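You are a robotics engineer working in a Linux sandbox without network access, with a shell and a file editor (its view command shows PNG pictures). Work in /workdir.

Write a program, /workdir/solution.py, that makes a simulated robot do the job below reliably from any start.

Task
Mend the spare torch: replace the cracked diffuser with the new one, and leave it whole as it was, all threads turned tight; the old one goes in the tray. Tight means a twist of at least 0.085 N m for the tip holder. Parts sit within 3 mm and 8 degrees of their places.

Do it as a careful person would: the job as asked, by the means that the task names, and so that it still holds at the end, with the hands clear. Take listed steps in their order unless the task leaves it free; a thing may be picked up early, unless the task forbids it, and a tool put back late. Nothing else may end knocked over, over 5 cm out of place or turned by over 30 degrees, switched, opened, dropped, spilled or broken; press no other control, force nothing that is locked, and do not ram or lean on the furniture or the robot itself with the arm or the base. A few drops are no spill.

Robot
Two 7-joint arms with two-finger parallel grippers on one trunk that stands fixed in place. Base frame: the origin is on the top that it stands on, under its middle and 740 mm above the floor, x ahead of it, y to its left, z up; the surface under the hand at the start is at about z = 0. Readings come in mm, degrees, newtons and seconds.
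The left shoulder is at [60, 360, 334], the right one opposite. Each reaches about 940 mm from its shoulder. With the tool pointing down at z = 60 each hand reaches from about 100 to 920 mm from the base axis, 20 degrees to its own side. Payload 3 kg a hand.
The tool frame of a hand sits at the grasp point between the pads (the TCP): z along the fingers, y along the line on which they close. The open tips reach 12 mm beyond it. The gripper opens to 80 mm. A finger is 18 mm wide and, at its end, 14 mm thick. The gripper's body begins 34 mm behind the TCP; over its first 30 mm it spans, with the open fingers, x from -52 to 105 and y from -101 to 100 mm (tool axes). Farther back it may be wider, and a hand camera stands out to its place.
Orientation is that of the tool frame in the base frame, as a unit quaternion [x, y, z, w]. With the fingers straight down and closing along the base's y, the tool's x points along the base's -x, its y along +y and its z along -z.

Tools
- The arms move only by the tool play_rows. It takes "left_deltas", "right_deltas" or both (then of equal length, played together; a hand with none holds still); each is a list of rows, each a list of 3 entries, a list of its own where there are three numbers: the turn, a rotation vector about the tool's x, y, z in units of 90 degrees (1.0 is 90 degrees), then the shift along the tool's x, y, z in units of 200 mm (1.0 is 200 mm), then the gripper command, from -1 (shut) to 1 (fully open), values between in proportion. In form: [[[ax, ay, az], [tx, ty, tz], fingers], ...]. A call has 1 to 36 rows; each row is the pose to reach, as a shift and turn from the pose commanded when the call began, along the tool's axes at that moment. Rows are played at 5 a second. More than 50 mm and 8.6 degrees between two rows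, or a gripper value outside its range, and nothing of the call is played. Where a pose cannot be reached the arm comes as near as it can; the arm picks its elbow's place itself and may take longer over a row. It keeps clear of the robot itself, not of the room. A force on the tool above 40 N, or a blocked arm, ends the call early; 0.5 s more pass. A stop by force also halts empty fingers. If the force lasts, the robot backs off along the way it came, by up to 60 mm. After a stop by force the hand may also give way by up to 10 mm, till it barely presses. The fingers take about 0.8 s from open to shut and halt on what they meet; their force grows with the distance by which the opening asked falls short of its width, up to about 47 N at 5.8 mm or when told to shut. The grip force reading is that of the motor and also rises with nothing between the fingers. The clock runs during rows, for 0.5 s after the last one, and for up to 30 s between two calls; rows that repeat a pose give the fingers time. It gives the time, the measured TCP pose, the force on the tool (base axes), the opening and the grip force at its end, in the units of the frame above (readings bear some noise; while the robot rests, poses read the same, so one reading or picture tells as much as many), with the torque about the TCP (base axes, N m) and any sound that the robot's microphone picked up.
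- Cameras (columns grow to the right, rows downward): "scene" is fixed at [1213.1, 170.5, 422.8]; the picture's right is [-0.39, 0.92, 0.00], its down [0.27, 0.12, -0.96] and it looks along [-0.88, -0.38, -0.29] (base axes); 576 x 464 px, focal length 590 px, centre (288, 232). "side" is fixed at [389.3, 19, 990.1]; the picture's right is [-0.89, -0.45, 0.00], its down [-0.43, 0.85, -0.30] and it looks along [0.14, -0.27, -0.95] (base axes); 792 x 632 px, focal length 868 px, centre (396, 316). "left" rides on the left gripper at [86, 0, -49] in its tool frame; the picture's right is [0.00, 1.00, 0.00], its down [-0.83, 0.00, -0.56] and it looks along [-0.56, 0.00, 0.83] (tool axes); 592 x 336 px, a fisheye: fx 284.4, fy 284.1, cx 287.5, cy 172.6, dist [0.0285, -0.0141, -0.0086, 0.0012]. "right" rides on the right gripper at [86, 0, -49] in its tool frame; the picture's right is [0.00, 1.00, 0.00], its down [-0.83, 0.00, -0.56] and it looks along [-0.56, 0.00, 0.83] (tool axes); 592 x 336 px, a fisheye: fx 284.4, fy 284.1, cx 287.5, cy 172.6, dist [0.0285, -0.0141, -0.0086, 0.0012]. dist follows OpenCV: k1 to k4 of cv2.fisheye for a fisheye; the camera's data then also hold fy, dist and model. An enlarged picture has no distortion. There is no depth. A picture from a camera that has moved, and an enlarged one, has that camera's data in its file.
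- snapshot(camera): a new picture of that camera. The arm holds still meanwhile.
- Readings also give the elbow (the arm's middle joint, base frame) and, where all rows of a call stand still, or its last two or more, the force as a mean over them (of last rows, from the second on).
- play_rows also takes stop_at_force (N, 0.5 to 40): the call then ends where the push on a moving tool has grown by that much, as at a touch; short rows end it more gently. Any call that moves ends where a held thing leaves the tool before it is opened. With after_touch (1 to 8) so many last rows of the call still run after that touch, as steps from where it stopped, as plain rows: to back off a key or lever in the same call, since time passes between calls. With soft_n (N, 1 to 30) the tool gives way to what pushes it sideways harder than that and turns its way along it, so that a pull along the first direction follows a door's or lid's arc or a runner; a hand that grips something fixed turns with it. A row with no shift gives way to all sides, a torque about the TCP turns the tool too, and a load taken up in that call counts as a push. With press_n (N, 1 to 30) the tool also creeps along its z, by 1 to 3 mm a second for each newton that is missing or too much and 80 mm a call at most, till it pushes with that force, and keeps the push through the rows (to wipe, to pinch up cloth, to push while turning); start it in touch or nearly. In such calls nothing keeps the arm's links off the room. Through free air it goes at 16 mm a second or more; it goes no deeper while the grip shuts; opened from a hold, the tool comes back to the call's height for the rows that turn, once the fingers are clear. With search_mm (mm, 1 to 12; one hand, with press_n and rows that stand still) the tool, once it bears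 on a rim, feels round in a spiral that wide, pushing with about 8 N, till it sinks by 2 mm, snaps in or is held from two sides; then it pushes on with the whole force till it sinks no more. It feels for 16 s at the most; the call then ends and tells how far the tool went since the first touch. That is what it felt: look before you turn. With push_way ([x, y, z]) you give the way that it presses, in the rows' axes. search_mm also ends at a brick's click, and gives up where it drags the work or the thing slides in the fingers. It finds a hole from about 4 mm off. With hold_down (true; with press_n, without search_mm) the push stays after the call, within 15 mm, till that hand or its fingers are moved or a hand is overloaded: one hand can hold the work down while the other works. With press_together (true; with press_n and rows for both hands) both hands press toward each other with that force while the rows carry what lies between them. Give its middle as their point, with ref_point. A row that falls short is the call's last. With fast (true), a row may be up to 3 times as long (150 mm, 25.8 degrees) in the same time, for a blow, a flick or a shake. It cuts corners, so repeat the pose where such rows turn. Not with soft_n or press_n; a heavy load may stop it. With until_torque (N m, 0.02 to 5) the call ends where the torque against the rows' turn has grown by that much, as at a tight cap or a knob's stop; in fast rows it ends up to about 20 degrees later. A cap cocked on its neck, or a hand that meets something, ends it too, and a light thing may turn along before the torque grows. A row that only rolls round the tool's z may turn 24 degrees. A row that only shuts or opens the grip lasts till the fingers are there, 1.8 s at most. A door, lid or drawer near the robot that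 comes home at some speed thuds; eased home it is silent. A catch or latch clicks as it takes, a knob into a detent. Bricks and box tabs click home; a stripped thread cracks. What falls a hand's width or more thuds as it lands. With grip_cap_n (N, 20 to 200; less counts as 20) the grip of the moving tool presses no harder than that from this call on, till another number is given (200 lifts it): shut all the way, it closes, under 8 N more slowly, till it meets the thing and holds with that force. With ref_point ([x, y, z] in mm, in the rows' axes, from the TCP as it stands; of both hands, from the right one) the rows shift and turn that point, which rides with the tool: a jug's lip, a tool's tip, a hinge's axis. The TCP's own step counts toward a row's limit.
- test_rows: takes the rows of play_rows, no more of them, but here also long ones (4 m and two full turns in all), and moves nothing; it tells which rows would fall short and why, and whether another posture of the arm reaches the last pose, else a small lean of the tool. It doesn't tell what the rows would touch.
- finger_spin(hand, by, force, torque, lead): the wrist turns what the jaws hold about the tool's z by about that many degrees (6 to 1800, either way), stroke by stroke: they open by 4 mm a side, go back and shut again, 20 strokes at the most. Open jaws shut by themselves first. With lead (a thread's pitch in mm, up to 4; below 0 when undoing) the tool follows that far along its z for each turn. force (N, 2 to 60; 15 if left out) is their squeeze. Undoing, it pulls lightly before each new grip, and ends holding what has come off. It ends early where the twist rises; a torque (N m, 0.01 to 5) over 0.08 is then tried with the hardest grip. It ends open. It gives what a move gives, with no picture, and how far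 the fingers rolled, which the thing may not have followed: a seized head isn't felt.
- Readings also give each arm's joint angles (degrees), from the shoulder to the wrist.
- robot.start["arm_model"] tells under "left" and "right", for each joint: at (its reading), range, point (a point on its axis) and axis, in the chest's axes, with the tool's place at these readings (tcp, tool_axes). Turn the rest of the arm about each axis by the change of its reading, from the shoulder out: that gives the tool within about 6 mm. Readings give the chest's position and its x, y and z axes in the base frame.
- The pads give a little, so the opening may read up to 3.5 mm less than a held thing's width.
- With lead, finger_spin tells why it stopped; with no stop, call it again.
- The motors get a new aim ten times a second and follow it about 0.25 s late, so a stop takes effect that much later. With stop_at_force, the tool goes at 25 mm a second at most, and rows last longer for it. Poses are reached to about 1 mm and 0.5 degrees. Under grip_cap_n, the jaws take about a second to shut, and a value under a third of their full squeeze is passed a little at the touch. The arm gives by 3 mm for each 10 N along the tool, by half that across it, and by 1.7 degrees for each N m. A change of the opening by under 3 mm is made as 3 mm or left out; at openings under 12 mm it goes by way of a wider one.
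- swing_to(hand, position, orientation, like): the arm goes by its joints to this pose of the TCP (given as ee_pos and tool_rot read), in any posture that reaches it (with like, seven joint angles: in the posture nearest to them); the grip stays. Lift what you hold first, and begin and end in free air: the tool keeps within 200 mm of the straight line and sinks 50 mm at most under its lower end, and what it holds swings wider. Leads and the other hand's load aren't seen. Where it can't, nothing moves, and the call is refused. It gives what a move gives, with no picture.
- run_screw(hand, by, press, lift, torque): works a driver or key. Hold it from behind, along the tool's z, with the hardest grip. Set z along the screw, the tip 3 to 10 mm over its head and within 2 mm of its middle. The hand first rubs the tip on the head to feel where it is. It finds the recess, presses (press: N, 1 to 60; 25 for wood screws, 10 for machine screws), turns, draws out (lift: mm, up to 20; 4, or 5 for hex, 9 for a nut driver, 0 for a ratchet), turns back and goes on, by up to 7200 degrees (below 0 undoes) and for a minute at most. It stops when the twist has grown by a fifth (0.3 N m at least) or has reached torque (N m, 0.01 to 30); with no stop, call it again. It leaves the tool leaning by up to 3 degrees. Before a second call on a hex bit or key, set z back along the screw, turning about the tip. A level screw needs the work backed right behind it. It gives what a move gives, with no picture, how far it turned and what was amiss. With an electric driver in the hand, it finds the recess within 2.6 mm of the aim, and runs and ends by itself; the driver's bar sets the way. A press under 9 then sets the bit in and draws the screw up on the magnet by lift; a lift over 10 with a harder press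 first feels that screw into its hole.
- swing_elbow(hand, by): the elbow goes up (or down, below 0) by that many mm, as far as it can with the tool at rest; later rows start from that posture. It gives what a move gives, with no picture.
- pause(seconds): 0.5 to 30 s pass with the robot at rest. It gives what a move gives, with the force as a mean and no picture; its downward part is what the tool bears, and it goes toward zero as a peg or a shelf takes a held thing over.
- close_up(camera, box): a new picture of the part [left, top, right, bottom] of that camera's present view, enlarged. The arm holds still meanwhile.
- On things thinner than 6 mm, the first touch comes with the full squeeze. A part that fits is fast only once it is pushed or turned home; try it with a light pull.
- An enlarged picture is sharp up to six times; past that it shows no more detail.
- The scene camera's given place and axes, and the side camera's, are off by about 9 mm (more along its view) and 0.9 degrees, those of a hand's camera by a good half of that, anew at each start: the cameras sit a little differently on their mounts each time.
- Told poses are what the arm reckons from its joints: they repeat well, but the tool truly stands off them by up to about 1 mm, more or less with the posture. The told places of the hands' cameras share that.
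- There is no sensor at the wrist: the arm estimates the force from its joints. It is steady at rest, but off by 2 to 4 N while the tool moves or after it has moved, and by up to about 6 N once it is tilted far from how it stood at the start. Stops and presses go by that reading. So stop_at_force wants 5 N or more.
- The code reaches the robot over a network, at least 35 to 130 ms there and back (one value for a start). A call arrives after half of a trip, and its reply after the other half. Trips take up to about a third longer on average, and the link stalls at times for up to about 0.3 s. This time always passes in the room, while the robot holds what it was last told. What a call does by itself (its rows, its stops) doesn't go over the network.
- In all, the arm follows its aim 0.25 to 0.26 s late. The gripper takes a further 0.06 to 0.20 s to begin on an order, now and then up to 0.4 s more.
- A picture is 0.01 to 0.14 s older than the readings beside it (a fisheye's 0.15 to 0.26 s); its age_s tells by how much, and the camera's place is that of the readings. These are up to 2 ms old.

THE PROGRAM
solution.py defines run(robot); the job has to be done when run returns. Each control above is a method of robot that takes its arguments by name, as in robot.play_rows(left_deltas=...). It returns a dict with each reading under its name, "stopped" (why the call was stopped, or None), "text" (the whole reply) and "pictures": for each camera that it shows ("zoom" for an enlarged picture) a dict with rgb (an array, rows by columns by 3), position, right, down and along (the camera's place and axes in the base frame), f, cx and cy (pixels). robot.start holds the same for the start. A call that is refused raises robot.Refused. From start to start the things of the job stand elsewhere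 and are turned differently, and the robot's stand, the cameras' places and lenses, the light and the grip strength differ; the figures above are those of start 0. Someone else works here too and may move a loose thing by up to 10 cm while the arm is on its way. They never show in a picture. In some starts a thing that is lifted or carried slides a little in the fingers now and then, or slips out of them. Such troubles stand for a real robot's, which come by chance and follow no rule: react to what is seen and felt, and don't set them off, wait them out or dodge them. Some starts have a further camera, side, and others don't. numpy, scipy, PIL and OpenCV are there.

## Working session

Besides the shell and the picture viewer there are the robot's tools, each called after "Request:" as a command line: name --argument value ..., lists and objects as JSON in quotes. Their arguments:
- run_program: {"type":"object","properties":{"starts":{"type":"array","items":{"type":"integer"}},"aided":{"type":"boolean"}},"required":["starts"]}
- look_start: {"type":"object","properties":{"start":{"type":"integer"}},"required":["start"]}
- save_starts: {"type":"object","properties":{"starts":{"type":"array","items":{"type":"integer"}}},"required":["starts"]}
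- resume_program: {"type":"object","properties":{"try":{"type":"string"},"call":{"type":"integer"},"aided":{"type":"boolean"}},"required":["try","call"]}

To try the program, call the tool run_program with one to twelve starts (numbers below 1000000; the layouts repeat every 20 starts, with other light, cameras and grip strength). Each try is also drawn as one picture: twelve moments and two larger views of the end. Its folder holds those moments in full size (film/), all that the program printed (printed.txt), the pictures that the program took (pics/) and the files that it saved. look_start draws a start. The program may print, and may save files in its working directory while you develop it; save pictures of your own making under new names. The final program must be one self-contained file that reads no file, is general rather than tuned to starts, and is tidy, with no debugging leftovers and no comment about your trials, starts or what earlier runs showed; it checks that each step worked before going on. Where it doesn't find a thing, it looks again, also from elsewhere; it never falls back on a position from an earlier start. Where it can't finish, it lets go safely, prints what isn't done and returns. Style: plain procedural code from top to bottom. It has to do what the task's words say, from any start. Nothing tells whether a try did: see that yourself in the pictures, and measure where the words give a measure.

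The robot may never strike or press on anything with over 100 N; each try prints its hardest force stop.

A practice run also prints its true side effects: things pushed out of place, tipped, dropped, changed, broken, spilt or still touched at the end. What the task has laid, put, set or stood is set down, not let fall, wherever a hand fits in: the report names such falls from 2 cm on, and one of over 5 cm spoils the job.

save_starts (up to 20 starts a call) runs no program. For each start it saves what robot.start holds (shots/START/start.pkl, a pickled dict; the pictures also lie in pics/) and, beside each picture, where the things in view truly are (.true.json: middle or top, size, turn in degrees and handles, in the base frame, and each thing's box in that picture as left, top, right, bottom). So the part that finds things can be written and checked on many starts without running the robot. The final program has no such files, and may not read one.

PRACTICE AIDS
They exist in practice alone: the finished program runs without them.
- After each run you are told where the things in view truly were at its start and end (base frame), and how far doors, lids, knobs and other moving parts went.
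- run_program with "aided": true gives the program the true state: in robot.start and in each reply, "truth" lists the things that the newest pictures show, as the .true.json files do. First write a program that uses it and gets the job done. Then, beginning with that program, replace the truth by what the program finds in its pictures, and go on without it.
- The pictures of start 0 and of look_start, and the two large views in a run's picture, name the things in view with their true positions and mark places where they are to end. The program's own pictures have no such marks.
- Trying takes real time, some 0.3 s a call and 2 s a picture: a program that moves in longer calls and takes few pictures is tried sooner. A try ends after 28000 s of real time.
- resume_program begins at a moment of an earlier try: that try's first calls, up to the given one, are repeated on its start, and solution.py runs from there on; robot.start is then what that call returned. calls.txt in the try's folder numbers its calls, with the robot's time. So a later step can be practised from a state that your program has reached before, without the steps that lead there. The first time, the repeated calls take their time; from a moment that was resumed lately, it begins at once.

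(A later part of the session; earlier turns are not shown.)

Request:
run_program --starts '[1,2,3,4,5,6,7,8,9,10]' --aided true

```text
start 1: the program ran to its end; ended at 388 s after 130 calls; force stops 0; side effects: none; picture: runs/012_start1/film.png
truly, at the start (base frame, mm): diffuser middle [292.0, -87.0, 12.0], turned -5.0 degrees; tip holder middle [425.0, -90.0, 116.0], turned -180.0 degrees; gas nozzle middle [425.0, -90.0, 96.0], turned -180.0 degrees; scrap tray top [655.0, -40.0, 4.0], turned -180.0 degrees; leaflet middle [495.0, -313.0, 133.0], turned 179.0 degrees
truly, at the end (base frame, mm): diffuser middle [425.0, -90.0, 84.0], turned 25.0 degrees; tip holder middle [425.0, -90.0, 116.0], turned 170.0 degrees; gas nozzle middle [426.0, -90.0, 96.0], turned -180.0 degrees; cracked diffuser middle [655.0, -40.0, 16.0], turned 180.0 degrees; scrap tray top [655.0, -40.0, 4.0], turned -180.0 degrees; leaflet middle [495.0, -313.0, 133.0], turned 179.0 degrees; tray middle [655.0, -40.0, 12.0], turned -180.0 degrees; mouse middle [802.0, -89.0, 11.0], turned -95.0 degrees
30.5 g=0.0 stop=None
PICK gas nozzle [425.  10.] -90 25.0
[move[424.8 -89.5 165. ]] t=358.4 p=[424.7, -89.7, 164.6] yaw=-100.1 z=[ 0.03 -0.57] F=[-0.5, -0.6, 0.8] T=[0.19, 0.0, -0.08] o=30.5 g=0.0 stop=None
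[move[425.  10. 165.]] t=359.9 p=[424.4, 10.8, 164.4] yaw=-89.8 z=[ 0.24 -0.08] F=[-1.0, 0.9, 0.1] T=[-0.07, 0.02, -0.05] o=40.6 g=0.0 stop=None
[move[425.  10. 109.]] t=360.9 p=[425.4, 9.8, 108.9] yaw=-90.0 z=[0.16 0.  ] F=[-2.2, 2.9, 3.0] T=[-0.27, -0.23, -0.03] o=40.6 g=0.0 stop=None
[move[425.  10.  59.]] t=363.6 p=[425.0, 10.3, 59.1] yaw=-90.0 z=[0.16 0.  ] F=[0.1, 1.2, 2.2] T=[-0.01, -0.07, -0.03] o=40.6 g=0.0 stop=None
[grip] t=364.8 p=[425.1, 10.3, 59.1] yaw=-90.0 z=[0.16 0.  ] F=[0.4, 1.3, 2.5] T=[-0.04, -0.08, -0.04] o=24.7 g=44.7 stop=None
   INHAND grip gas nozzle [-0.3  -0.15 17.1 ] 0 o 24.7
[move[425.1  10.3 205. ]] t=368.5 p=[424.8, 10.8, 204.7] yaw=-90.0 z=[0.16 0.  ] F=[0.6, 0.7, -1.0] T=[0.04, 0.14, -0.05] o=24.7 g=43.9 stop=None
   INHAND lifted gas nozzle [-0.8  -0.85 16.7 ] 0 o 24.7
[move[425. -90. 205.]] t=369.9 p=[424.4, -89.6, 204.5] yaw=-90.0 z=[0.16 0.  ] F=[0.3, 1.6, 0.2] T=[-0.1, 0.1, -0.02] o=24.7 g=43.7 stop=None
   INHAND carried gas nozzle [-0.4  -0.45 17.5 ] 0 o 24.7
[move[425. -90. 100.]] t=376.9 p=[425.1, -89.8, 118.1] yaw=-90.0 z=[ 0.24 -0.08] F=[0.6, 0.4, 0.4] T=[0.0, -0.08, 0.07] o=24.7 g=44.1 stop=stopped in row 31 (left hand): the force on the tool changed by as much as was asked; the 
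[still] t=384.0 p=[426.0, -88.8, 113.2] yaw=-90.1 z=[-0.57 -0.4 ] F=[-1.0, 1.6, 2.2] T=[-0.07, 0.0, 0.01] o=24.7 g=44.2 stop=stopped in row 3 (left hand): it sank and bears again, or is held from two sides; the comm
       ['the left tool went since the first touch: [0.8, 1.5, -5.2]', 'heard: snap']
   INHAND on gas nozzle [-1.08  0.17 17.21] 1 o 24.7
{'name': 'gas nozzle', 'centre': [426.0, -90.0, 96.0], 'size': [25.0, 25.0, 84.0], 'yaw': -180.0, 'tilt': 1, 'foot_top_z': [54.0, 138.0]}
[grip] t=385.2 p=[426.1, -88.8, 113.1] yaw=-90.1 z=[-0.57 -0.4 ] F=[-0.4, 1.8, 2.0] T=[-0.13, 0.0, -0.01] o=41.5 g=0.1 stop=None
[move[425. -90. 162.]] t=386.2 p=[425.0, -90.2, 161.6] yaw=-90.1 z=[-0.57 -0.4 ] F=[-0.1, 3.0, 0.4] T=[-0.11, -0.1, 0.01] o=41.5 g=0.1 stop=None
[move[425. -90. 250.]] t=387.5 p=[425.0, -90.2, 250.1] yaw=-90.1 z=[-0.49 -0.49] F=[0.9, 0.3, 0.8] T=[0.13, 0.07, -0.21] o=41.5 g=0.0 stop=None
{'name': 'gas nozzle', 'centre': [426.0, -90.0, 96.0], 'size': [25.0, 25.0, 84.0], 'yaw': -180.0, 'tilt': 1, 'foot_top_z': [54.0, 138.0]}

start 2: the program ran to its end; ended at 390 s after 130 calls; force stops 0; side effects: none; picture: runs/012_start2/film.png
truly, at the start (base frame, mm): diffuser middle [374.0, -25.0, 12.0], turned -115.0 degrees; tip holder middle [425.0, -90.0, 116.0], turned -180.0 degrees; gas nozzle middle [425.0, -90.0, 96.0], turned -180.0 degrees; scrap tray top [655.0, -40.0, 4.0], turned -180.0 degrees; leaflet middle [421.0, -370.0, 133.0], turned -175.0 degrees; ladybird middle [799.0, 7.0, 10.0], turned -100.0 degrees; tray middle [655.0, -40.0, 12.0], turned -180.0 degrees; wax tin middle [800.0, -180.0, 10.0], turned -180.0 degrees; napkin ring middle [890.0, 12.0, 10.0], turned -180.0 degrees; mouse middle [802.0, -89.0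, 11.0], turned -95.0 degrees
truly, at the end (base frame, mm): diffuser middle [425.0, -90.0, 84.0], turned -115.0 degrees; tip holder middle [425.0, -90.0, 116.0], turned 163.0 degrees; gas nozzle middle [425.0, -90.0, 100.0], turned -180.0 degrees; cracked diffuser middle [656.0, -39.0, 16.0], turned -180.0 degrees; scrap tray top [655.0, -40.0, 4.0], turned -180.0 degrees; leaflet middle [421.0, -370.0, 133.0], turned -175.0 degrees; tray middle [655.0, -40.0, 12.0], turned -180.0 degrees; mouse middle [802.0, -89.0, 11.0], turned -95.0 degrees
2, -0.15] o=29.4 g=0.1 stop=None
PICK gas nozzle [485.  49.] -90 25.0
[move[424.7 -89.7 165. ]] t=365.3 p=[424.7, -89.8, 164.6] yaw=-106.3 z=[-0.14 -0.39] F=[1.7, -1.0, -0.5] T=[0.19, 0.21, -0.17] o=29.4 g=0.1 stop=None
[move[485.  49. 165.]] t=367.2 p=[484.4, 49.3, 165.6] yaw=-89.8 z=[-0.08  0.08] F=[1.4, -0.1, 1.2] T=[0.09, 0.18, -0.14] o=39.5 g=0.0 stop=None
[move[485.  49. 109.]] t=368.3 p=[484.6, 49.0, 109.0] yaw=-90.0 z=[-0.16  0.16] F=[1.5, 1.3, 1.2] T=[0.09, 0.24, -0.03] o=39.5 g=0.1 stop=None
[move[485.  49.  59.]] t=371.0 p=[484.9, 48.8, 59.1] yaw=-90.0 z=[0.   0.16] F=[2.5, 0.5, 0.9] T=[0.06, 0.42, -0.11] o=39.5 g=0.1 stop=None
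[grip] t=372.1 p=[484.9, 49.1, 59.1] yaw=-89.9 z=[-0.16  0.16] F=[2.2, 0.7, 1.0] T=[0.04, 0.41, -0.16] o=24.6 g=45.1 stop=None
   INHAND grip gas nozzle [-0.15  0.15 17.1 ] 0 o 24.6
[move[484.9  49.1 205. ]] t=375.9 p=[484.6, 49.0, 205.0] yaw=-89.9 z=[-0.16  0.16] F=[1.7, 0.3, -1.1] T=[0.24, 0.39, -0.18] o=24.6 g=44.4 stop=None
   INHAND lifted gas nozzle [-0.05  0.45 17.  ] 0 o 24.6
[move[425. -90. 205.]] t=377.8 p=[424.8, -90.5, 204.9] yaw=-89.8 z=[0.16 0.  ] F=[1.6, 1.2, -1.3] T=[-0.08, 0.27, 0.01] o=24.6 g=45.0 stop=None
   INHAND carried gas nozzle [ 0.5   0.15 16.9 ] 0 o 24.6
[move[425. -90. 100.]] t=383.9 p=[425.1, -90.1, 129.6] yaw=-89.8 z=[0.16 0.  ] F=[1.5, 0.9, -0.8] T=[0.19, 0.27, -0.11] o=24.6 g=45.2 stop=stopped in row 27 (left hand): the force on the tool changed by as much as was asked; the 
[still] t=386.9 p=[425.0, -91.0, 116.9] yaw=-89.8 z=[-0.08  0.73] F=[1.3, 1.1, 1.1] T=[0.11, 0.04, -0.09] o=24.6 g=45.3 stop=stopped in row 3 (left hand): it sank and bears again, or is held from two sides; the comm
       ['the left tool went since the first touch: [0.1, -0.9, -6.7]']
   INHAND on gas nozzle [ 0.78  0.03 16.91] 1 o 24.6
{'name': 'gas nozzle', 'centre': [425.0, -90.0, 100.0], 'size': [25.0, 25.0, 84.0], 'yaw': -180.0, 'tilt': 1, 'foot_top_z': [58.0, 142.0]}
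[grip] t=388.0 p=[425.0, -91.0, 116.8] yaw=-89.8 z=[-0.08  0.73] F=[1.2, 0.7, 0.6] T=[0.13, 0.1, -0.11] o=41.6 g=0.1 stop=None
[move[425. -90. 162.]] t=389.0 p=[425.4, -90.1, 162.5] yaw=-89.8 z=[-0.08  0.73] F=[1.3, 0.0, -0.7] T=[0.22, 0.13, -0.29] o=41.6 g=0.0 stop=None
[move[425. -90. 250.]] t=390.3 p=[424.8, -89.6, 250.4] yaw=-89.8 z=[-0.08  0.73] F=[2.1, 0.7, 0.0] T=[0.16, 0.11, -0.12] o=41.6 g=0.0 stop=None
{'name': 'gas nozzle', 'centre': [425.0, -90.0, 100.0], 'size': [25.0, 25.0, 84.0], 'yaw': -180.0, 'tilt': 1, 'foot_top_z': [58.0, 142.0]}

start 3: the program crashed; ended at 182 s after 50 calls; force stops 1, the hardest at 40 N; side effects: old diffuser is still touched; tip holder is still touched; picture: runs/012_start3/film.png
truly, at the start (base frame, mm): diffuser middle [509.0, -228.0, 12.0], turned 17.0 degrees; tip holder middle [425.0, -40.0, 116.0], turned -180.0 degrees; gas nozzle middle [425.0, -40.0, 96.0], turned -180.0 degrees; scrap tray top [655.0, 10.0, 4.0], turned -180.0 degrees; leaflet middle [511.0, -379.0, 133.0], turned 175.0 degrees; tray middle [655.0, 10.0, 12.0], turned -180.0 degrees; ladybird middle [799.0, 57.0, 10.0], turned -100.0 degrees; mouse middle [802.0, -39.0, 11.0], turned -95.0 degrees; napkin ring middle [890.0, 62.0, 10.0], turned -180.0 degrees
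truly, at the end (base frame, mm): diffuser middle [509.0, -228.0, 12.0], turned 17.0 degrees; tip holder middle [408.0, -33.0, 114.0], turned 22.0 degrees; gas nozzle middle [425.0, 60.0, 42.0], turned -180.0 degrees; cracked diffuser middle [425.0, -40.0, 84.0], turned -180.0 degrees; scrap tray top [655.0, 10.0, 4.0], turned -180.0 degrees; tray middle [655.0, 10.0, 12.0], turned -180.0 degrees; leaflet middle [511.0, -379.0, 133.0], turned 175.0 degrees; mouse middle [802.0, -39.0, 11.0], turned -95.0 degrees; ladybird middle [799.0, 57.0, 10.0], turned -100.0 degrees; wax tin middle [800.0, -130.0, 10.0], turned -180.0 degrees
7 g=0.0 stop=None
[spin] t=119.4 p=[425.3, -39.9, 113.0] yaw=90.0 z=[-0.57 -0.41] F=[-0.6, 1.3, -0.5] T=[0.0, -0.2, 0.09] o=22.4 g=0.1 stop=None
       ['fingers rolled: -900.0', 'strokes: 6']
[spin] t=176.8 p=[425.1, -39.4, 119.9] yaw=90.2 z=[-0.4  -0.57] F=[-1.3, 1.0, -1.0] T=[0.07, -0.29, 0.11] o=13.5 g=28.7 stop=it has come off its thread and is still held
       ['fingers rolled: -720.0', 'strokes: 5', 'stopped: it has come off its thread and is still held']
[move[425. -40. 135.]] t=178.6 p=[424.9, -39.5, 135.4] yaw=90.2 z=[-0.4  -0.57] F=[-1.2, 3.2, -1.4] T=[-0.2, -0.34, 0.09] o=13.2 g=48.3 stop=None
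SPOT tip holder (np.float64(17.841089468361822), array([285.,  20.]))
[move[424.9 -39.5 140. ]] t=179.5 p=[424.8, -39.5, 139.7] yaw=90.3 z=[-0.57 -0.57] F=[-0.3, 1.8, -2.3] T=[-0.22, -0.3, 0.01] o=13.2 g=47.6 stop=None
   INHAND lifted tip holder [-0.44 -0.14 -6.31] 2 o 13.2
[move[285.  20. 140.]] t=181.0 p=[407.6, -32.4, 140.3] yaw=112.7 z=[-0.25 -0.8 ] F=[-1.0, 0.3, -0.6] T=[0.12, -0.27, 0.14] o=13.2 g=48.2 stop=None
       ["left hand out of reach, approached as far as the arm can: row 4 (row 4: the arm would meet the robot's body; short by 4.0 mm and 5.0 degrees)"]
[move[285.  20.  29.]] t=182.1 p=[408.1, -33.0, 108.4] yaw=112.7 z=[-0.32 -0.48] F=[-1.3, 1.3, 2.6] T=[-0.13, -0.17, 0.2] o=13.2 g=48.0 stop=stopped in row 3 (left hand): the force on the tool passed its limit at 40 N (the readings
   INHAND carried tip holder [-0.01  0.14 -5.6 ] 1 o 13.2
Traceback (most recent call last):
  File "solution.py", line 190, in run
    put(robot,'tip holder',spot('tip holder',14,['diffuser','gas nozzle']),14,140)
    ~~~^^^^^^^^^^^^^^^^^^^^^^^^^^^^^^^^^^^^^^^^^^^^^^^^^^^^^^^^^^^^^^^^^^^^^^^^^^^
  File "solution.py", line 167, in put
    move(robot,[*c,zg-8],step=2,stop_at_force=6)
    ~~~~^^^^^^^^^^^^^^^^^^^^^^^^^^^^^^^^^^^^^^^^
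  File "solution.py", line 31, in move
    r=note(robot.play_rows(**{hand+'_deltas':rows},**kw),tag+str(np.array(p,float)))
           ~~~~~~~~~~~~~~~^^^^^^^^^^^^^^^^^^^^^^^^^^^^^^
Refused: the rows must be a list of 1 to 36 entries

start 4: the program ran to its end; ended at 387 s after 130 calls; force stops 0; side effects: none; picture: runs/012_start4/film.png
truly, at the start (base frame, mm): diffuser middle [435.0, -167.0, 12.0], turned -71.0 degrees; tip holder middle [425.0, -90.0, 116.0], turned -180.0 degrees; gas nozzle middle [425.0, -90.0, 96.0], turned -180.0 degrees; scrap tray top [655.0, -40.0, 4.0], turned -180.0 degrees; leaflet middle [522.0, -354.0, 133.0], turned 163.0 degrees; tray middle [655.0, -40.0, 12.0], turned -180.0 degrees; ladybird middle [799.0, 7.0, 10.0], turned -100.0 degrees
truly, at the end (base frame, mm): diffuser middle [425.0, -90.0, 84.0], turned -42.0 degrees; tip holder middle [425.0, -90.0, 116.0], turned 165.0 degrees; gas nozzle middle [425.0, -91.0, 97.0], turned -166.0 degrees; cracked diffuser middle [655.0, -41.0, 16.0], turned 164.0 degrees; scrap tray top [655.0, -40.0, 4.0], turned -180.0 degrees; leaflet middle [522.0, -354.0, 133.0], turned 163.0 degrees; tray middle [655.0, -40.0, 12.0], turned -180.0 degrees; mouse middle [802.0, -89.0, 11.0], turned -95.0 degrees
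le [425.  -7.] -90 22.513665466129304
[move[425.  -89.6 165. ]] t=349.4 p=[424.9, -89.9, 164.8] yaw=135.3 z=[0.41 0.7 ] F=[0.4, 0.7, 0.4] T=[-0.17, 0.1, 0.0] o=29.5 g=0.0 stop=None
[move[425.  -7. 165.]] t=354.0 p=[424.5, -7.3, 165.9] yaw=-89.7 z=[-0.08  0.08] F=[-1.2, -1.4, 1.2] T=[0.09, -0.22, 0.07] o=39.5 g=0.0 stop=None
[move[425.  -7. 109.]] t=355.1 p=[424.1, -6.6, 108.8] yaw=-89.8 z=[-0.08  0.24] F=[-1.5, 0.5, 2.4] T=[-0.04, -0.17, -0.03] o=39.5 g=0.0 stop=None
[move[425.  -7.  59.]] t=357.8 p=[424.7, -6.8, 59.0] yaw=-89.8 z=[-0.08  0.24] F=[-0.7, 1.6, 1.8] T=[-0.16, -0.12, 0.07] o=39.5 g=0.0 stop=None
[grip] t=358.9 p=[424.7, -6.8, 59.0] yaw=-89.8 z=[-0.08  0.24] F=[-0.8, 1.4, 2.3] T=[-0.15, -0.11, 0.07] o=24.4 g=50.3 stop=None
   INHAND grip gas nozzle [-0.27  0.32 17.  ] 0 o 24.4
[move[424.7  -6.8 205. ]] t=362.6 p=[424.1, -6.6, 205.7] yaw=-89.8 z=[-0.08  0.24] F=[-1.4, 2.3, -2.8] T=[-0.23, -0.16, -0.1] o=24.4 g=49.4 stop=None
   INHAND lifted gas nozzle [-0.47  0.92 16.7 ] 0 o 24.4
[move[425. -90. 205.]] t=363.9 p=[425.1, -90.6, 204.5] yaw=-90.0 z=[-0.16  0.32] F=[-2.9, 1.4, -0.2] T=[-0.23, -0.31, 0.05] o=23.9 g=49.9 stop=None
   INHAND carried gas nozzle [-0.49  0.95 16.49] 0 o 23.9
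[move[425. -90. 100.]] t=370.6 p=[424.7, -89.7, 122.3] yaw=-89.8 z=[-0.08  0.24] F=[-3.8, 0.5, -3.0] T=[-0.17, -0.45, -0.07] o=23.9 g=50.4 stop=stopped in row 30 (left hand): the force on the tool changed by as much as was asked; the 
[still] t=382.9 p=[424.1, -91.0, 112.9] yaw=-90.6 z=[0.33 0.16] F=[-1.8, 2.8, 0.0] T=[-0.19, -0.16, -0.02] o=23.9 g=49.2 stop=stopped in row 3 (left hand): it sank and bears again, or is held from two sides; the comm
       ['the left tool went since the first touch: [-0.7, -1.1, -5.9]', 'heard: snap']
   INHAND on gas nozzle [-0.04  0.81 15.9 ] 2 o 23.9
{'name': 'gas nozzle', 'centre': [425.0, -91.0, 97.0], 'size': [25.0, 25.0, 84.0], 'yaw': -166.0, 'tilt': 2, 'foot_top_z': [54.0, 139.0]}
[grip] t=384.3 p=[424.1, -91.0, 112.9] yaw=-90.6 z=[0.33 0.16] F=[-1.3, 2.2, 0.1] T=[-0.22, -0.08, -0.01] o=41.9 g=0.2 stop=None
[move[425. -90. 162.]] t=385.3 p=[424.8, -90.1, 161.9] yaw=-90.6 z=[0.33 0.16] F=[-0.8, -0.7, -2.0] T=[0.05, -0.04, -0.03] o=41.9 g=0.2 stop=None
[move[425. -90. 250.]] t=386.6 p=[425.7, -89.9, 250.4] yaw=-90.6 z=[0.24 0.08] F=[-0.8, 0.5, 0.3] T=[0.01, -0.12, -0.03] o=41.9 g=0.0 stop=None
{'name': 'gas nozzle', 'centre': [425.0, -91.0, 97.0], 'size': [25.0, 25.0, 84.0], 'yaw': -166.0, 'tilt': 2, 'foot_top_z': [54.0, 139.0]}

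start 5: the program ran to its end; ended at 286 s after 128 calls; force stops 1, the hardest at 40 N; side effects: none; picture: runs/012_start5/film.png
truly, at the start (base frame, mm): diffuser middle [394.0, 12.0, 12.0], turned -121.0 degrees; tip holder middle [425.0, -90.0, 116.0], turned -180.0 degrees; gas nozzle middle [425.0, -90.0, 96.0], turned -180.0 degrees; scrap tray top [655.0, -40.0, 4.0], turned -180.0 degrees; leaflet middle [358.0, -260.0, 133.0], turned 177.0 degrees; tray middle [655.0, -40.0, 12.0], turned -180.0 degrees; ladybird middle [799.0, 7.0, 10.0], turned -100.0 degrees
truly, at the end (base frame, mm): diffuser middle [425.0, -90.0, 84.0], turned -150.0 degrees; tip holder middle [324.0, -9.0, 20.0], turned -180.0 degrees; gas nozzle middle [424.0, -89.0, 96.0], turned 180.0 degrees; cracked diffuser middle [654.0, -41.0, 16.0], turned 180.0 degrees; scrap tray top [655.0, -40.0, 4.0], turned -180.0 degrees; leaflet middle [358.0, -260.0, 133.0], turned 177.0 degrees; tray middle [655.0, -40.0, 12.0], turned -180.0 degrees; mouse middle [802.0, -89.0, 11.0], turned -95.0 degrees
1 stop=None
PICK gas nozzle [525. -11.] -90 25.0
[move[424.6 -89.7 165. ]] t=256.6 p=[424.7, -89.7, 164.5] yaw=-90.6 z=[-0.16  0.  ] F=[0.4, 1.0, -1.2] T=[-0.1, -0.2, 0.07] o=30.0 g=0.1 stop=None
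[move[525. -11. 165.]] t=258.2 p=[525.2, -11.4, 164.7] yaw=-90.3 z=[-0.16  0.  ] F=[-2.3, 0.3, -0.8] T=[-0.09, -0.36, 0.04] o=39.9 g=0.1 stop=None
[move[525. -11. 109.]] t=259.3 p=[524.6, -12.2, 109.3] yaw=-90.3 z=[-0.16  0.  ] F=[-0.2, -1.2, -1.0] T=[0.28, 0.01, -0.09] o=39.9 g=0.1 stop=None
[move[525. -11.  59.]] t=261.9 p=[525.0, -11.5, 58.8] yaw=-90.2 z=[0. 0.] F=[-0.3, 1.1, 0.3] T=[-0.06, -0.12, 0.03] o=39.9 g=0.1 stop=None
[grip] t=263.4 p=[525.0, -11.3, 58.5] yaw=-90.2 z=[-0.16  0.  ] F=[-0.6, 1.2, 0.0] T=[-0.04, -0.12, 0.02] o=24.8 g=37.9 stop=None
   INHAND grip gas nozzle [ 0.3   0.05 16.5 ] 0 o 24.8
[move[525.  -11.3 205. ]] t=267.0 p=[524.8, -12.1, 205.0] yaw=-90.2 z=[-0.16  0.  ] F=[0.9, 0.9, -1.8] T=[0.0, 0.01, -0.08] o=22.4 g=38.4 stop=None
   INHAND lifted gas nozzle [ 1.1 -0.7 37. ] 1 o 22.4
[move[425. -90. 205.]] t=268.6 p=[425.0, -90.4, 205.2] yaw=-90.2 z=[0. 0.] F=[0.9, 1.1, -2.1] T=[0.07, 0.15, -0.04] o=22.4 g=37.8 stop=None
   INHAND carried gas nozzle [ 0.4 -1.  37.2] 1 o 22.4
[move[425. -90. 100.]] t=274.2 p=[425.3, -90.3, 138.6] yaw=-90.2 z=[ 0.24 -0.08] F=[1.6, -0.4, -1.8] T=[0.14, -0.13, 0.02] o=22.4 g=38.3 stop=stopped in row 25 (left hand): the force on the tool changed by as much as was asked; the 
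[still] t=283.1 p=[424.2, -89.5, 134.3] yaw=-90.0 z=[-0.49  0.16] F=[-0.4, 1.5, -0.9] T=[-0.09, -0.09, 0.05] o=22.4 g=37.6 stop=stopped in row 3 (left hand): it sank and bears again, or is held from two sides; the comm
       ['the left tool went since the first touch: [-1.3, 1.7, -3.9]', 'heard: snap']
   INHAND on gas nozzle [ 0.39  0.13 38.3 ] 1 o 22.4
{'name': 'gas nozzle', 'centre': [424.0, -89.0, 96.0], 'size': [25.0, 25.0, 84.0], 'yaw': 180.0, 'tilt': 1, 'foot_top_z': [54.0, 139.0]}
[grip] t=284.1 p=[424.1, -89.5, 134.2] yaw=-90.0 z=[-0.49  0.16] F=[-0.8, 1.2, -1.4] T=[-0.1, -0.09, 0.01] o=42.2 g=0.0 stop=None
[move[425. -90. 162.]] t=284.9 p=[425.1, -89.1, 162.2] yaw=-90.0 z=[-0.57  0.08] F=[-1.2, 0.9, -1.4] T=[0.01, -0.28, -0.12] o=42.2 g=0.0 stop=None
[move[425. -90. 250.]] t=286.1 p=[425.0, -89.6, 249.8] yaw=-90.0 z=[-0.57  0.08] F=[-0.4, 0.5, -1.7] T=[0.03, -0.14, -0.07] o=42.2 g=0.0 stop=None
{'name': 'gas nozzle', 'centre': [424.0, -89.0, 96.0], 'size': [25.0, 25.0, 84.0], 'yaw': 180.0, 'tilt': 1, 'foot_top_z': [54.0, 139.0]}

start 6: the program ran to its end; ended at 378 s after 130 calls; force stops 0; side effects: none; picture: runs/012_start6/film.png
truly, at the start (base frame, mm): diffuser middle [392.0, 81.0, 12.0], turned -175.0 degrees; tip holder middle [425.0, -90.0, 116.0], turned -180.0 degrees; gas nozzle middle [425.0, -90.0, 96.0], turned -180.0 degrees; scrap tray top [655.0, -40.0, 4.0], turned -180.0 degrees; leaflet middle [387.0, -353.0, 133.0], turned 177.0 degrees
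truly, at the end (base frame, mm): diffuser middle [425.0, -90.0, 84.0], turned -175.0 degrees; tip holder middle [425.0, -90.0, 116.0], turned 165.0 degrees; gas nozzle middle [425.0, -90.0, 96.0], turned -180.0 degrees; cracked diffuser middle [654.0, -40.0, 16.0], turned 180.0 degrees; scrap tray top [655.0, -40.0, 4.0], turned -180.0 degrees; leaflet middle [387.0, -353.0, 133.0], turned 177.0 degrees; tray middle [655.0, -40.0, 12.0], turned -180.0 degrees; mouse middle [802.0, -89.0, 11.0], turned -95.0 degrees
 gas nozzle [486. -11.] -90 25.0
[move[425.3 -89.3 165. ]] t=344.9 p=[425.1, -89.4, 165.1] yaw=135.8 z=[-0.42  0.17] F=[0.0, 0.6, 0.5] T=[-0.08, -0.17, -0.08] o=29.7 g=0.1 stop=None
[move[486. -11. 165.]] t=349.4 p=[486.2, -11.0, 165.1] yaw=-89.8 z=[-0.08 -0.08] F=[0.3, -1.8, 0.5] T=[0.03, -0.18, -0.02] o=39.7 g=0.0 stop=None
[move[486. -11. 109.]] t=350.4 p=[485.6, -11.0, 108.9] yaw=-90.2 z=[-0.08 -0.08] F=[-1.1, -0.5, 0.6] T=[0.04, -0.22, 0.12] o=39.7 g=0.1 stop=None
[move[486. -11.  59.]] t=353.1 p=[485.9, -10.8, 59.0] yaw=-90.2 z=[-0.08 -0.08] F=[0.4, -0.9, 0.3] T=[-0.07, -0.16, -0.01] o=39.7 g=0.1 stop=None
[grip] t=354.1 p=[485.8, -10.8, 59.1] yaw=-90.2 z=[-0.08 -0.08] F=[0.2, -0.5, 0.8] T=[-0.09, -0.12, -0.03] o=24.6 g=39.6 stop=None
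   INHAND grip gas nozzle [ 0.82  0.22 17.1 ] 0 o 24.6
[move[485.8 -10.8 205. ]] t=357.7 p=[486.0, -10.4, 204.6] yaw=-90.2 z=[-0.08 -0.08] F=[2.1, -2.2, -2.2] T=[0.28, 0.05, -0.16] o=24.6 g=40.0 stop=None
   INHAND lifted gas nozzle [ 0.42  0.02 16.6 ] 0 o 24.6
[move[425. -90. 205.]] t=359.1 p=[425.0, -90.1, 205.6] yaw=-90.2 z=[0. 0.] F=[-0.4, 0.0, 1.8] T=[0.1, -0.19, -0.02] o=24.6 g=40.3 stop=None
   INHAND carried gas nozzle [ 0.1 -0.  17.6] 0 o 24.6
[move[425. -90. 100.]] t=366.2 p=[425.0, -90.2, 118.1] yaw=-90.2 z=[-0.08 -0.08] F=[0.9, -1.2, 0.6] T=[0.04, -0.06, -0.12] o=24.6 g=40.2 stop=stopped in row 32 (left hand): the force on the tool changed by as much as was asked; the 
[still] t=375.2 p=[424.6, -90.8, 112.7] yaw=-91.1 z=[ 0.08 -0.24] F=[-0.1, -2.0, 1.6] T=[-0.01, -0.13, 0.05] o=24.6 g=40.3 stop=stopped in row 3 (left hand): it sank and bears again, or is held from two sides; the comm
       ['the left tool went since the first touch: [-0.7, -0.6, -5.3]', 'heard: snap']
   INHAND on gas nozzle [ 0.88  0.36 16.7 ] 1 o 24.6
{'name': 'gas nozzle', 'centre': [425.0, -90.0, 96.0], 'size': [25.0, 25.0, 84.0], 'yaw': -180.0, 'tilt': 1, 'foot_top_z': [54.0, 139.0]}
[grip] t=376.2 p=[424.6, -90.7, 112.6] yaw=-91.1 z=[ 0.08 -0.24] F=[-0.4, -1.3, 2.4] T=[0.01, -0.12, 0.06] o=41.6 g=0.1 stop=None
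[move[425. -90. 162.]] t=377.2 p=[424.5, -89.7, 162.1] yaw=-91.0 z=[ 0.08 -0.24] F=[0.8, -1.3, -0.4] T=[0.03, -0.13, -0.02] o=41.6 g=0.0 stop=None
[move[425. -90. 250.]] t=378.4 p=[424.6, -90.3, 250.3] yaw=-91.0 z=[ 0.08 -0.24] F=[1.3, 0.5, -0.8] T=[-0.16, -0.01, -0.05] o=41.6 g=0.0 stop=None
{'name': 'gas nozzle', 'centre': [425.0, -90.0, 96.0], 'size': [25.0, 25.0, 84.0], 'yaw': -180.0, 'tilt': 1, 'foot_top_z': [54.0, 139.0]}

start 7: the program ran to its end; ended at 413 s after 130 calls; force stops 0; side effects: none; picture: runs/012_start7/film.png
truly, at the start (base frame, mm): diffuser middle [365.0, -138.0, 12.0], turned 124.0 degrees; tip holder middle [425.0, -90.0, 116.0], turned -180.0 degrees; gas nozzle middle [425.0, -90.0, 96.0], turned -180.0 degrees; scrap tray top [655.0, -40.0, 4.0], turned -180.0 degrees; leaflet middle [579.0, -413.0, 133.0], turned 180.0 degrees; tray middle [655.0, -40.0, 12.0], turned -180.0 degrees; wax tin middle [800.0, -180.0, 10.0], turned -180.0 degrees
truly, at the end (base frame, mm): diffuser middle [425.0, -90.0, 84.0], turned 34.0 degrees; tip holder middle [425.0, -90.0, 116.0], turned -14.0 degrees; gas nozzle middle [425.0, -91.0, 97.0], turned 179.0 degrees; cracked diffuser middle [655.0, -40.0, 16.0], turned 180.0 degrees; scrap tray top [655.0, -40.0, 4.0], turned -180.0 degrees; tray middle [655.0, -40.0, 12.0], turned -180.0 degrees; leaflet middle [579.0, -413.0, 133.0], turned 180.0 degrees; mouse middle [802.0, -89.0, 11.0], turned -95.0 degrees
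.09, 0.12] o=29.7 g=0.1 stop=None
PICK gas nozzle [425.  10.] -90 25.0
[move[424.7 -90.  165.8]] t=376.4 p=[424.7, -90.0, 166.2] yaw=136.6 z=[-0.02 -0.36] F=[0.3, -0.1, -0.5] T=[0.11, 0.11, -0.04] o=29.7 g=0.0 stop=None
[move[425.  10. 165.]] t=381.1 p=[424.3, 10.3, 165.1] yaw=-89.7 z=[ 0.   -0.16] F=[0.2, 0.5, 1.3] T=[0.01, 0.15, -0.12] o=39.7 g=0.1 stop=None
[move[425.  10. 109.]] t=382.2 p=[424.0, 9.8, 108.3] yaw=-89.9 z=[ 0.   -0.16] F=[-0.4, -0.4, 1.5] T=[0.02, 0.04, 0.11] o=39.7 g=0.0 stop=None
[move[425.  10.  59.]] t=385.0 p=[423.8, 10.1, 58.9] yaw=-90.0 z=[ 0.   -0.16] F=[-0.6, 1.0, 0.1] T=[-0.08, 0.04, 0.03] o=39.7 g=0.1 stop=None
[grip] t=386.2 p=[424.0, 10.1, 59.0] yaw=-90.0 z=[ 0.   -0.16] F=[-0.1, 0.9, 0.4] T=[-0.07, 0.04, 0.04] o=24.6 g=40.9 stop=None
   INHAND grip gas nozzle [-0.05  0.   17.  ] 1 o 24.6
[move[424.   10.1 205. ]] t=390.0 p=[423.3, 10.0, 205.1] yaw=-90.0 z=[ 0.   -0.16] F=[0.2, 0.1, -0.9] T=[-0.09, 0.04, -0.04] o=24.6 g=41.1 stop=None
   INHAND lifted gas nozzle [ 0.05 -0.3  17.1 ] 1 o 24.6
[move[425. -90. 205.]] t=391.5 p=[424.3, -90.7, 204.6] yaw=-90.0 z=[ 0.   -0.16] F=[0.1, 1.3, 0.0] T=[-0.07, 0.18, 0.06] o=24.6 g=41.0 stop=None
   INHAND carried gas nozzle [ 0.75  0.7  16.6 ] 1 o 24.6
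[move[425. -90. 100.]] t=398.7 p=[425.2, -90.8, 118.0] yaw=-89.9 z=[ 0.   -0.32] F=[-0.6, 0.0, -0.8] T=[0.06, 0.04, 0.02] o=24.6 g=40.8 stop=stopped in row 32 (left hand): the force on the tool changed by as much as was asked; the 
[still] t=409.1 p=[424.9, -92.3, 113.0] yaw=-91.8 z=[0. 0.] F=[0.5, 1.0, 1.4] T=[-0.11, 0.16, 0.17] o=24.6 g=40.9 stop=stopped in row 3 (left hand): it sank and bears again, or is held from two sides; the comm
       ['the left tool went since the first touch: [-0.2, -1.5, -4.9]', 'heard: snap']
   INHAND on gas nozzle [ 1.3   0.06 16.  ] 2 o 24.6
{'name': 'gas nozzle', 'centre': [425.0, -91.0, 97.0], 'size': [25.0, 25.0, 84.0], 'yaw': 179.0, 'tilt': 2, 'foot_top_z': [54.0, 139.0]}
[grip] t=410.4 p=[424.9, -92.3, 112.9] yaw=-91.8 z=[0. 0.] F=[0.4, 0.2, 0.7] T=[-0.07, 0.18, 0.17] o=41.6 g=0.0 stop=None
[move[425. -90. 162.]] t=411.4 p=[424.8, -89.5, 161.7] yaw=-91.8 z=[0. 0.] F=[0.3, 1.5, 0.2] T=[-0.14, 0.13, 0.0] o=41.6 g=0.0 stop=None
[move[425. -90. 250.]] t=412.8 p=[424.6, -89.6, 249.8] yaw=-91.8 z=[-0.   -0.16] F=[0.2, 0.0, -0.7] T=[0.08, 0.13, 0.06] o=41.6 g=0.0 stop=None
{'name': 'gas nozzle', 'centre': [425.0, -91.0, 97.0], 'size': [25.0, 25.0, 84.0], 'yaw': 179.0, 'tilt': 2, 'foot_top_z': [54.0, 139.0]}

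start 8: the program crashed; ended at 182 s after 50 calls; force stops 1, the hardest at 40 N; side effects: old diffuser is still touched; tip holder is still touched; picture: runs/012_start8/film.png
truly, at the start (base frame, mm): diffuser middle [436.0, 35.0, 12.0], turned 149.0 degrees; tip holder middle [425.0, -40.0, 116.0], turned -180.0 degrees; gas nozzle middle [425.0, -40.0, 96.0], turned -180.0 degrees; scrap tray top [655.0, 10.0, 4.0], turned -180.0 degrees; leaflet middle [483.0, -330.0, 133.0], turned 168.0 degrees; tray middle [655.0, 10.0, 12.0], turned -180.0 degrees; wax tin middle [800.0, -130.0, 10.0], turned 180.0 degrees; ladybird middle [799.0, 56.0, 10.0], turned -100.0 degrees; mouse middle [802.0, -39.0, 11.0], turned -95.0 degrees; candleholder middle [890.0, -130.0, 10.0], turned -170.0 degrees
truly, at the end (base frame, mm): diffuser middle [436.0, 35.0, 12.0], turned 149.0 degrees; tip holder middle [430.0, -21.0, 114.0], turned 25.0 degrees; gas nozzle middle [325.0, 100.0, 42.0], turned -180.0 degrees; cracked diffuser middle [425.0, -40.0, 84.0], turned 180.0 degrees; scrap tray top [655.0, 10.0, 4.0], turned -180.0 degrees; tray middle [655.0, 10.0, 12.0], turned -180.0 degrees; leaflet middle [483.0, -330.0, 133.0], turned 168.0 degrees; mouse middle [802.0, -39.0, 11.0], turned -95.0 degrees; ladybird middle [799.0, 56.0, 10.0], turned -100.0 degrees; wax tin middle [800.0, -130.0, 10.0], turned 180.0 degrees
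op=None
[spin] t=120.0 p=[425.2, -40.0, 112.8] yaw=90.1 z=[-0.4  -0.57] F=[-0.5, -0.3, -0.3] T=[0.1, 0.01, -0.1] o=22.6 g=0.1 stop=None
       ['fingers rolled: -900.0', 'strokes: 6']
[spin] t=176.4 p=[425.1, -39.3, 119.8] yaw=90.6 z=[-0.16 -0.97] F=[-1.3, -0.9, -1.1] T=[0.01, -0.19, -0.13] o=13.4 g=25.0 stop=it has come off its thread and is still held
       ['fingers rolled: -720.0', 'strokes: 5', 'stopped: it has come off its thread and is still held']
[move[425. -40. 135.]] t=178.2 p=[424.9, -40.1, 135.0] yaw=90.6 z=[-0.16 -0.97] F=[-0.6, -0.6, -0.9] T=[-0.11, 0.01, -0.07] o=13.4 g=24.6 stop=None
SPOT tip holder (np.float64(21.298437881283576), array([465., 100.]))
[move[424.9 -40.1 140. ]] t=179.1 p=[424.2, -40.2, 140.6] yaw=90.6 z=[-0.16 -1.14] F=[-0.9, -0.3, -1.4] T=[-0.08, -0.1, -0.17] o=13.4 g=24.8 stop=None
   INHAND lifted tip holder [-0.1   0.21 -5.4 ] 2 o 13.4
[move[465. 100. 140.]] t=180.8 p=[430.4, -21.7, 141.1] yaw=115.4 z=[ 0.06 -0.98] F=[-2.0, -0.8, 0.7] T=[0.17, -0.17, -0.11] o=13.4 g=25.1 stop=None
       ["left hand out of reach, approached as far as the arm can: row 5 (row 5: the arm would meet the robot's body; short by 8.0 mm and 10.0 degrees)"]
[move[465. 100.  29.]] t=181.8 p=[430.3, -21.3, 107.9] yaw=115.4 z=[-0.1  -1.02] F=[-1.5, -0.4, 1.8] T=[0.07, 0.02, -0.02] o=13.6 g=24.7 stop=stopped in row 3 (left hand): the force on the tool passed its limit at 40 N (the readings
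   INHAND carried tip holder [-0.31  0.2  -6.1 ] 2 o 13.6
Traceback (most recent call last):
  File "solution.py", line 190, in run
    put(robot,'tip holder',spot('tip holder',14,['diffuser','gas nozzle']),14,140)
    ~~~^^^^^^^^^^^^^^^^^^^^^^^^^^^^^^^^^^^^^^^^^^^^^^^^^^^^^^^^^^^^^^^^^^^^^^^^^^^
  File "solution.py", line 167, in put
    move(robot,[*c,zg-8],step=2,stop_at_force=6)
    ~~~~^^^^^^^^^^^^^^^^^^^^^^^^^^^^^^^^^^^^^^^^
  File "solution.py", line 31, in move
    r=note(robot.play_rows(**{hand+'_deltas':rows},**kw),tag+str(np.array(p,float)))
           ~~~~~~~~~~~~~~~^^^^^^^^^^^^^^^^^^^^^^^^^^^^^^
Refused: the rows must be a list of 1 to 36 entries

start 9: the program crashed; ended at 178 s after 50 calls; force stops 1, the hardest at 40 N; side effects: tip holder is still touched; picture: runs/012_start9/film.png
truly, at the start (base frame, mm): diffuser middle [474.0, 109.0, 12.0], turned -81.0 degrees; tip holder middle [475.0, -40.0, 116.0], turned -180.0 degrees; gas nozzle middle [475.0, -40.0, 96.0], turned -180.0 degrees; scrap tray top [705.0, 10.0, 4.0], turned -180.0 degrees; leaflet middle [418.0, -243.0, 133.0], turned -167.0 degrees; tray middle [705.0, 10.0, 12.0], turned -180.0 degrees
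truly, at the end (base frame, mm): diffuser middle [474.0, 109.0, 12.0], turned -81.0 degrees; tip holder middle [484.0, -25.0, 121.0], turned 28.0 degrees; gas nozzle middle [356.0, 40.0, 42.0], turned 180.0 degrees; cracked diffuser middle [475.0, -40.0, 84.0], turned -180.0 degrees; scrap tray top [705.0, 10.0, 4.0], turned -180.0 degrees; leaflet middle [418.0, -243.0, 133.0], turned -167.0 degrees; tray middle [705.0, 10.0, 12.0], turned -180.0 degrees; mouse middle [852.0, -39.0, 11.0], turned -95.0 degrees; ladybird middle [849.0, 57.0, 10.0], turned -100.0 degrees; wax tin middle [850.0, -130.0, 10.0], turned -180.0 degrees
=27.7 g=0.0 stop=None
[spin] t=116.5 p=[474.5, -39.9, 112.6] yaw=90.5 z=[-0.49  0.32] F=[0.8, -0.3, -1.3] T=[0.12, -0.22, 0.07] o=22.4 g=0.1 stop=None
       ['fingers rolled: -900.0', 'strokes: 6']
[spin] t=173.0 p=[474.9, -39.3, 120.1] yaw=90.8 z=[-0.89 -0.41] F=[3.0, -0.4, -1.3] T=[0.14, 0.15, 0.0] o=13.5 g=23.5 stop=it has come off its thread and is still held
       ['fingers rolled: -720.0', 'strokes: 5', 'stopped: it has come off its thread and is still held']
[move[475. -40. 135.]] t=174.6 p=[474.8, -40.4, 135.3] yaw=90.7 z=[-0.89 -0.41] F=[0.1, -0.4, -1.2] T=[0.17, 0.07, -0.15] o=13.5 g=23.6 stop=None
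SPOT tip holder (np.float64(21.95861873485089), array([535.,  60.]))
[move[474.8 -40.4 140. ]] t=175.5 p=[474.7, -41.0, 139.8] yaw=90.8 z=[-0.89 -0.41] F=[1.0, 1.0, -1.5] T=[0.02, 0.09, 0.09] o=13.5 g=23.3 stop=None
   INHAND lifted tip holder [ 0.05 -0.2  -6.2 ] 1 o 13.5
[move[535.  60. 140.]] t=177.1 p=[484.1, -26.3, 140.8] yaw=118.3 z=[-0.92 -0.65] F=[2.0, -0.8, -1.4] T=[0.22, 0.08, 0.18] o=13.5 g=23.2 stop=None
       ["left hand out of reach, approached as far as the arm can: row 5 (row 5: the arm would meet the robot's body; short by 5.0 mm and 7.0 degrees)"]
[move[535.  60.  29.]] t=178.1 p=[484.1, -25.3, 116.0] yaw=118.3 z=[-0.92 -0.65] F=[1.2, 1.6, 2.1] T=[-0.08, -0.14, 0.18] o=13.5 g=23.2 stop=stopped in row 3 (left hand): the force on the tool passed its limit at 40 N (the readings
   INHAND carried tip holder [-0.3   0.04 -5.  ] 1 o 13.5
Traceback (most recent call last):
  File "solution.py", line 190, in run
    put(robot,'tip holder',spot('tip holder',14,['diffuser','gas nozzle']),14,140)
    ~~~^^^^^^^^^^^^^^^^^^^^^^^^^^^^^^^^^^^^^^^^^^^^^^^^^^^^^^^^^^^^^^^^^^^^^^^^^^^
  File "solution.py", line 167, in put
    move(robot,[*c,zg-8],step=2,stop_at_force=6)
    ~~~~^^^^^^^^^^^^^^^^^^^^^^^^^^^^^^^^^^^^^^^^
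  File "solution.py", line 31, in move
    r=note(robot.play_rows(**{hand+'_deltas':rows},**kw),tag+str(np.array(p,float)))
           ~~~~~~~~~~~~~~~^^^^^^^^^^^^^^^^^^^^^^^^^^^^^^
Refused: the rows must be a list of 1 to 36 entries

start 10: the program crashed; ended at 183 s after 50 calls; force stops 1, the hardest at 46 N; side effects: tip holder is still touched; old diffuser is still touched; picture: runs/012_start10/film.png
truly, at the start (base frame, mm): diffuser middle [423.0, 55.0, 12.0], turned 114.0 degrees; tip holder middle [475.0, -40.0, 116.0], turned -180.0 degrees; gas nozzle middle [475.0, -40.0, 96.0], turned -180.0 degrees; scrap tray top [705.0, 10.0, 4.0], turned -180.0 degrees; leaflet middle [584.0, -229.0, 133.0], turned -179.0 degrees; tray middle [705.0, 10.0, 12.0], turned -180.0 degrees
truly, at the end (base frame, mm): diffuser middle [423.0, 55.0, 12.0], turned 114.0 degrees; tip holder middle [459.0, -23.0, 68.0], turned 26.0 degrees; gas nozzle middle [555.0, 40.0, 42.0], turned -180.0 degrees; cracked diffuser middle [476.0, -40.0, 84.0], turned 180.0 degrees; scrap tray top [705.0, 10.0, 4.0], turned -180.0 degrees; leaflet middle [584.0, -229.0, 133.0], turned -179.0 degrees; tray middle [705.0, 10.0, 12.0], turned -180.0 degrees; mouse middle [852.0, -39.0, 11.0], turned -95.0 degrees; ladybird middle [849.0, 56.0, 10.0], turned -100.0 degrees; wax tin middle [850.0, -130.0, 10.0], turned 180.0 degrees
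.0 stop=None
[spin] t=121.0 p=[475.1, -39.7, 112.7] yaw=90.4 z=[-0.08  0.24] F=[0.8, 0.0, 0.3] T=[-0.23, 0.02, 0.0] o=22.6 g=0.0 stop=None
       ['fingers rolled: -900.0', 'strokes: 6']
[spin] t=176.7 p=[475.3, -39.7, 119.0] yaw=90.8 z=[-0.49  0.16] F=[-1.6, -2.0, -0.1] T=[-0.02, -0.35, 0.05] o=13.5 g=30.0 stop=it has come off its thread and is still held
       ['fingers rolled: -720.0', 'strokes: 5', 'stopped: it has come off its thread and is still held']
[move[475. -40. 135.]] t=178.6 p=[475.2, -39.9, 134.9] yaw=90.8 z=[-0.49  0.16] F=[-2.0, -1.6, -0.4] T=[0.02, -0.22, -0.2] o=13.5 g=30.8 stop=None
SPOT tip holder (np.float64(18.815341561573508), array([355.,  80.]))
[move[475.2 -39.9 140. ]] t=179.4 p=[475.0, -39.8, 140.1] yaw=90.8 z=[-0.49  0.16] F=[-2.3, -0.8, 1.0] T=[-0.11, -0.19, -0.24] o=13.5 g=30.2 stop=None
   INHAND lifted tip holder [ 0.18  0.06 -6.9 ] 1 o 13.5
[move[355.  80. 140.]] t=181.2 p=[457.8, -23.7, 140.7] yaw=116.1 z=[-0.57 -0.05] F=[1.7, -0.6, 1.4] T=[-0.02, 0.11, -0.23] o=13.5 g=30.2 stop=None
       ["left hand out of reach, approached as far as the arm can: row 5 (row 5: the arm would meet the robot's body; short by 9.0 mm and 9.0 degrees)"]
[move[355.  80.  29.]] t=182.7 p=[459.7, -23.3, 61.3] yaw=116.2 z=[ 0.85 -0.8 ] F=[-0.9, 0.1, 1.0] T=[-0.13, -0.15, -0.27] o=13.5 g=30.6 stop=stopped in row 4 (left hand): the force on the tool passed its limit at 46 N (the readings
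   INHAND carried tip holder [-0.45  0.45 -6.71] 1 o 13.5
Traceback (most recent call last):
  File "solution.py", line 190, in run
    put(robot,'tip holder',spot('tip holder',14,['diffuser','gas nozzle']),14,140)
    ~~~^^^^^^^^^^^^^^^^^^^^^^^^^^^^^^^^^^^^^^^^^^^^^^^^^^^^^^^^^^^^^^^^^^^^^^^^^^^
  File "solution.py", line 167, in put
    move(robot,[*c,zg-8],step=2,stop_at_force=6)
    ~~~~^^^^^^^^^^^^^^^^^^^^^^^^^^^^^^^^^^^^^^^^
  File "solution.py", line 31, in move
    r=note(robot.play_rows(**{hand+'_deltas':rows},**kw),tag+str(np.array(p,float)))
           ~~~~~~~~~~~~~~~^^^^^^^^^^^^^^^^^^^^^^^^^^^^^^
Refused: the rows must be a list of 1 to 36 entries
```

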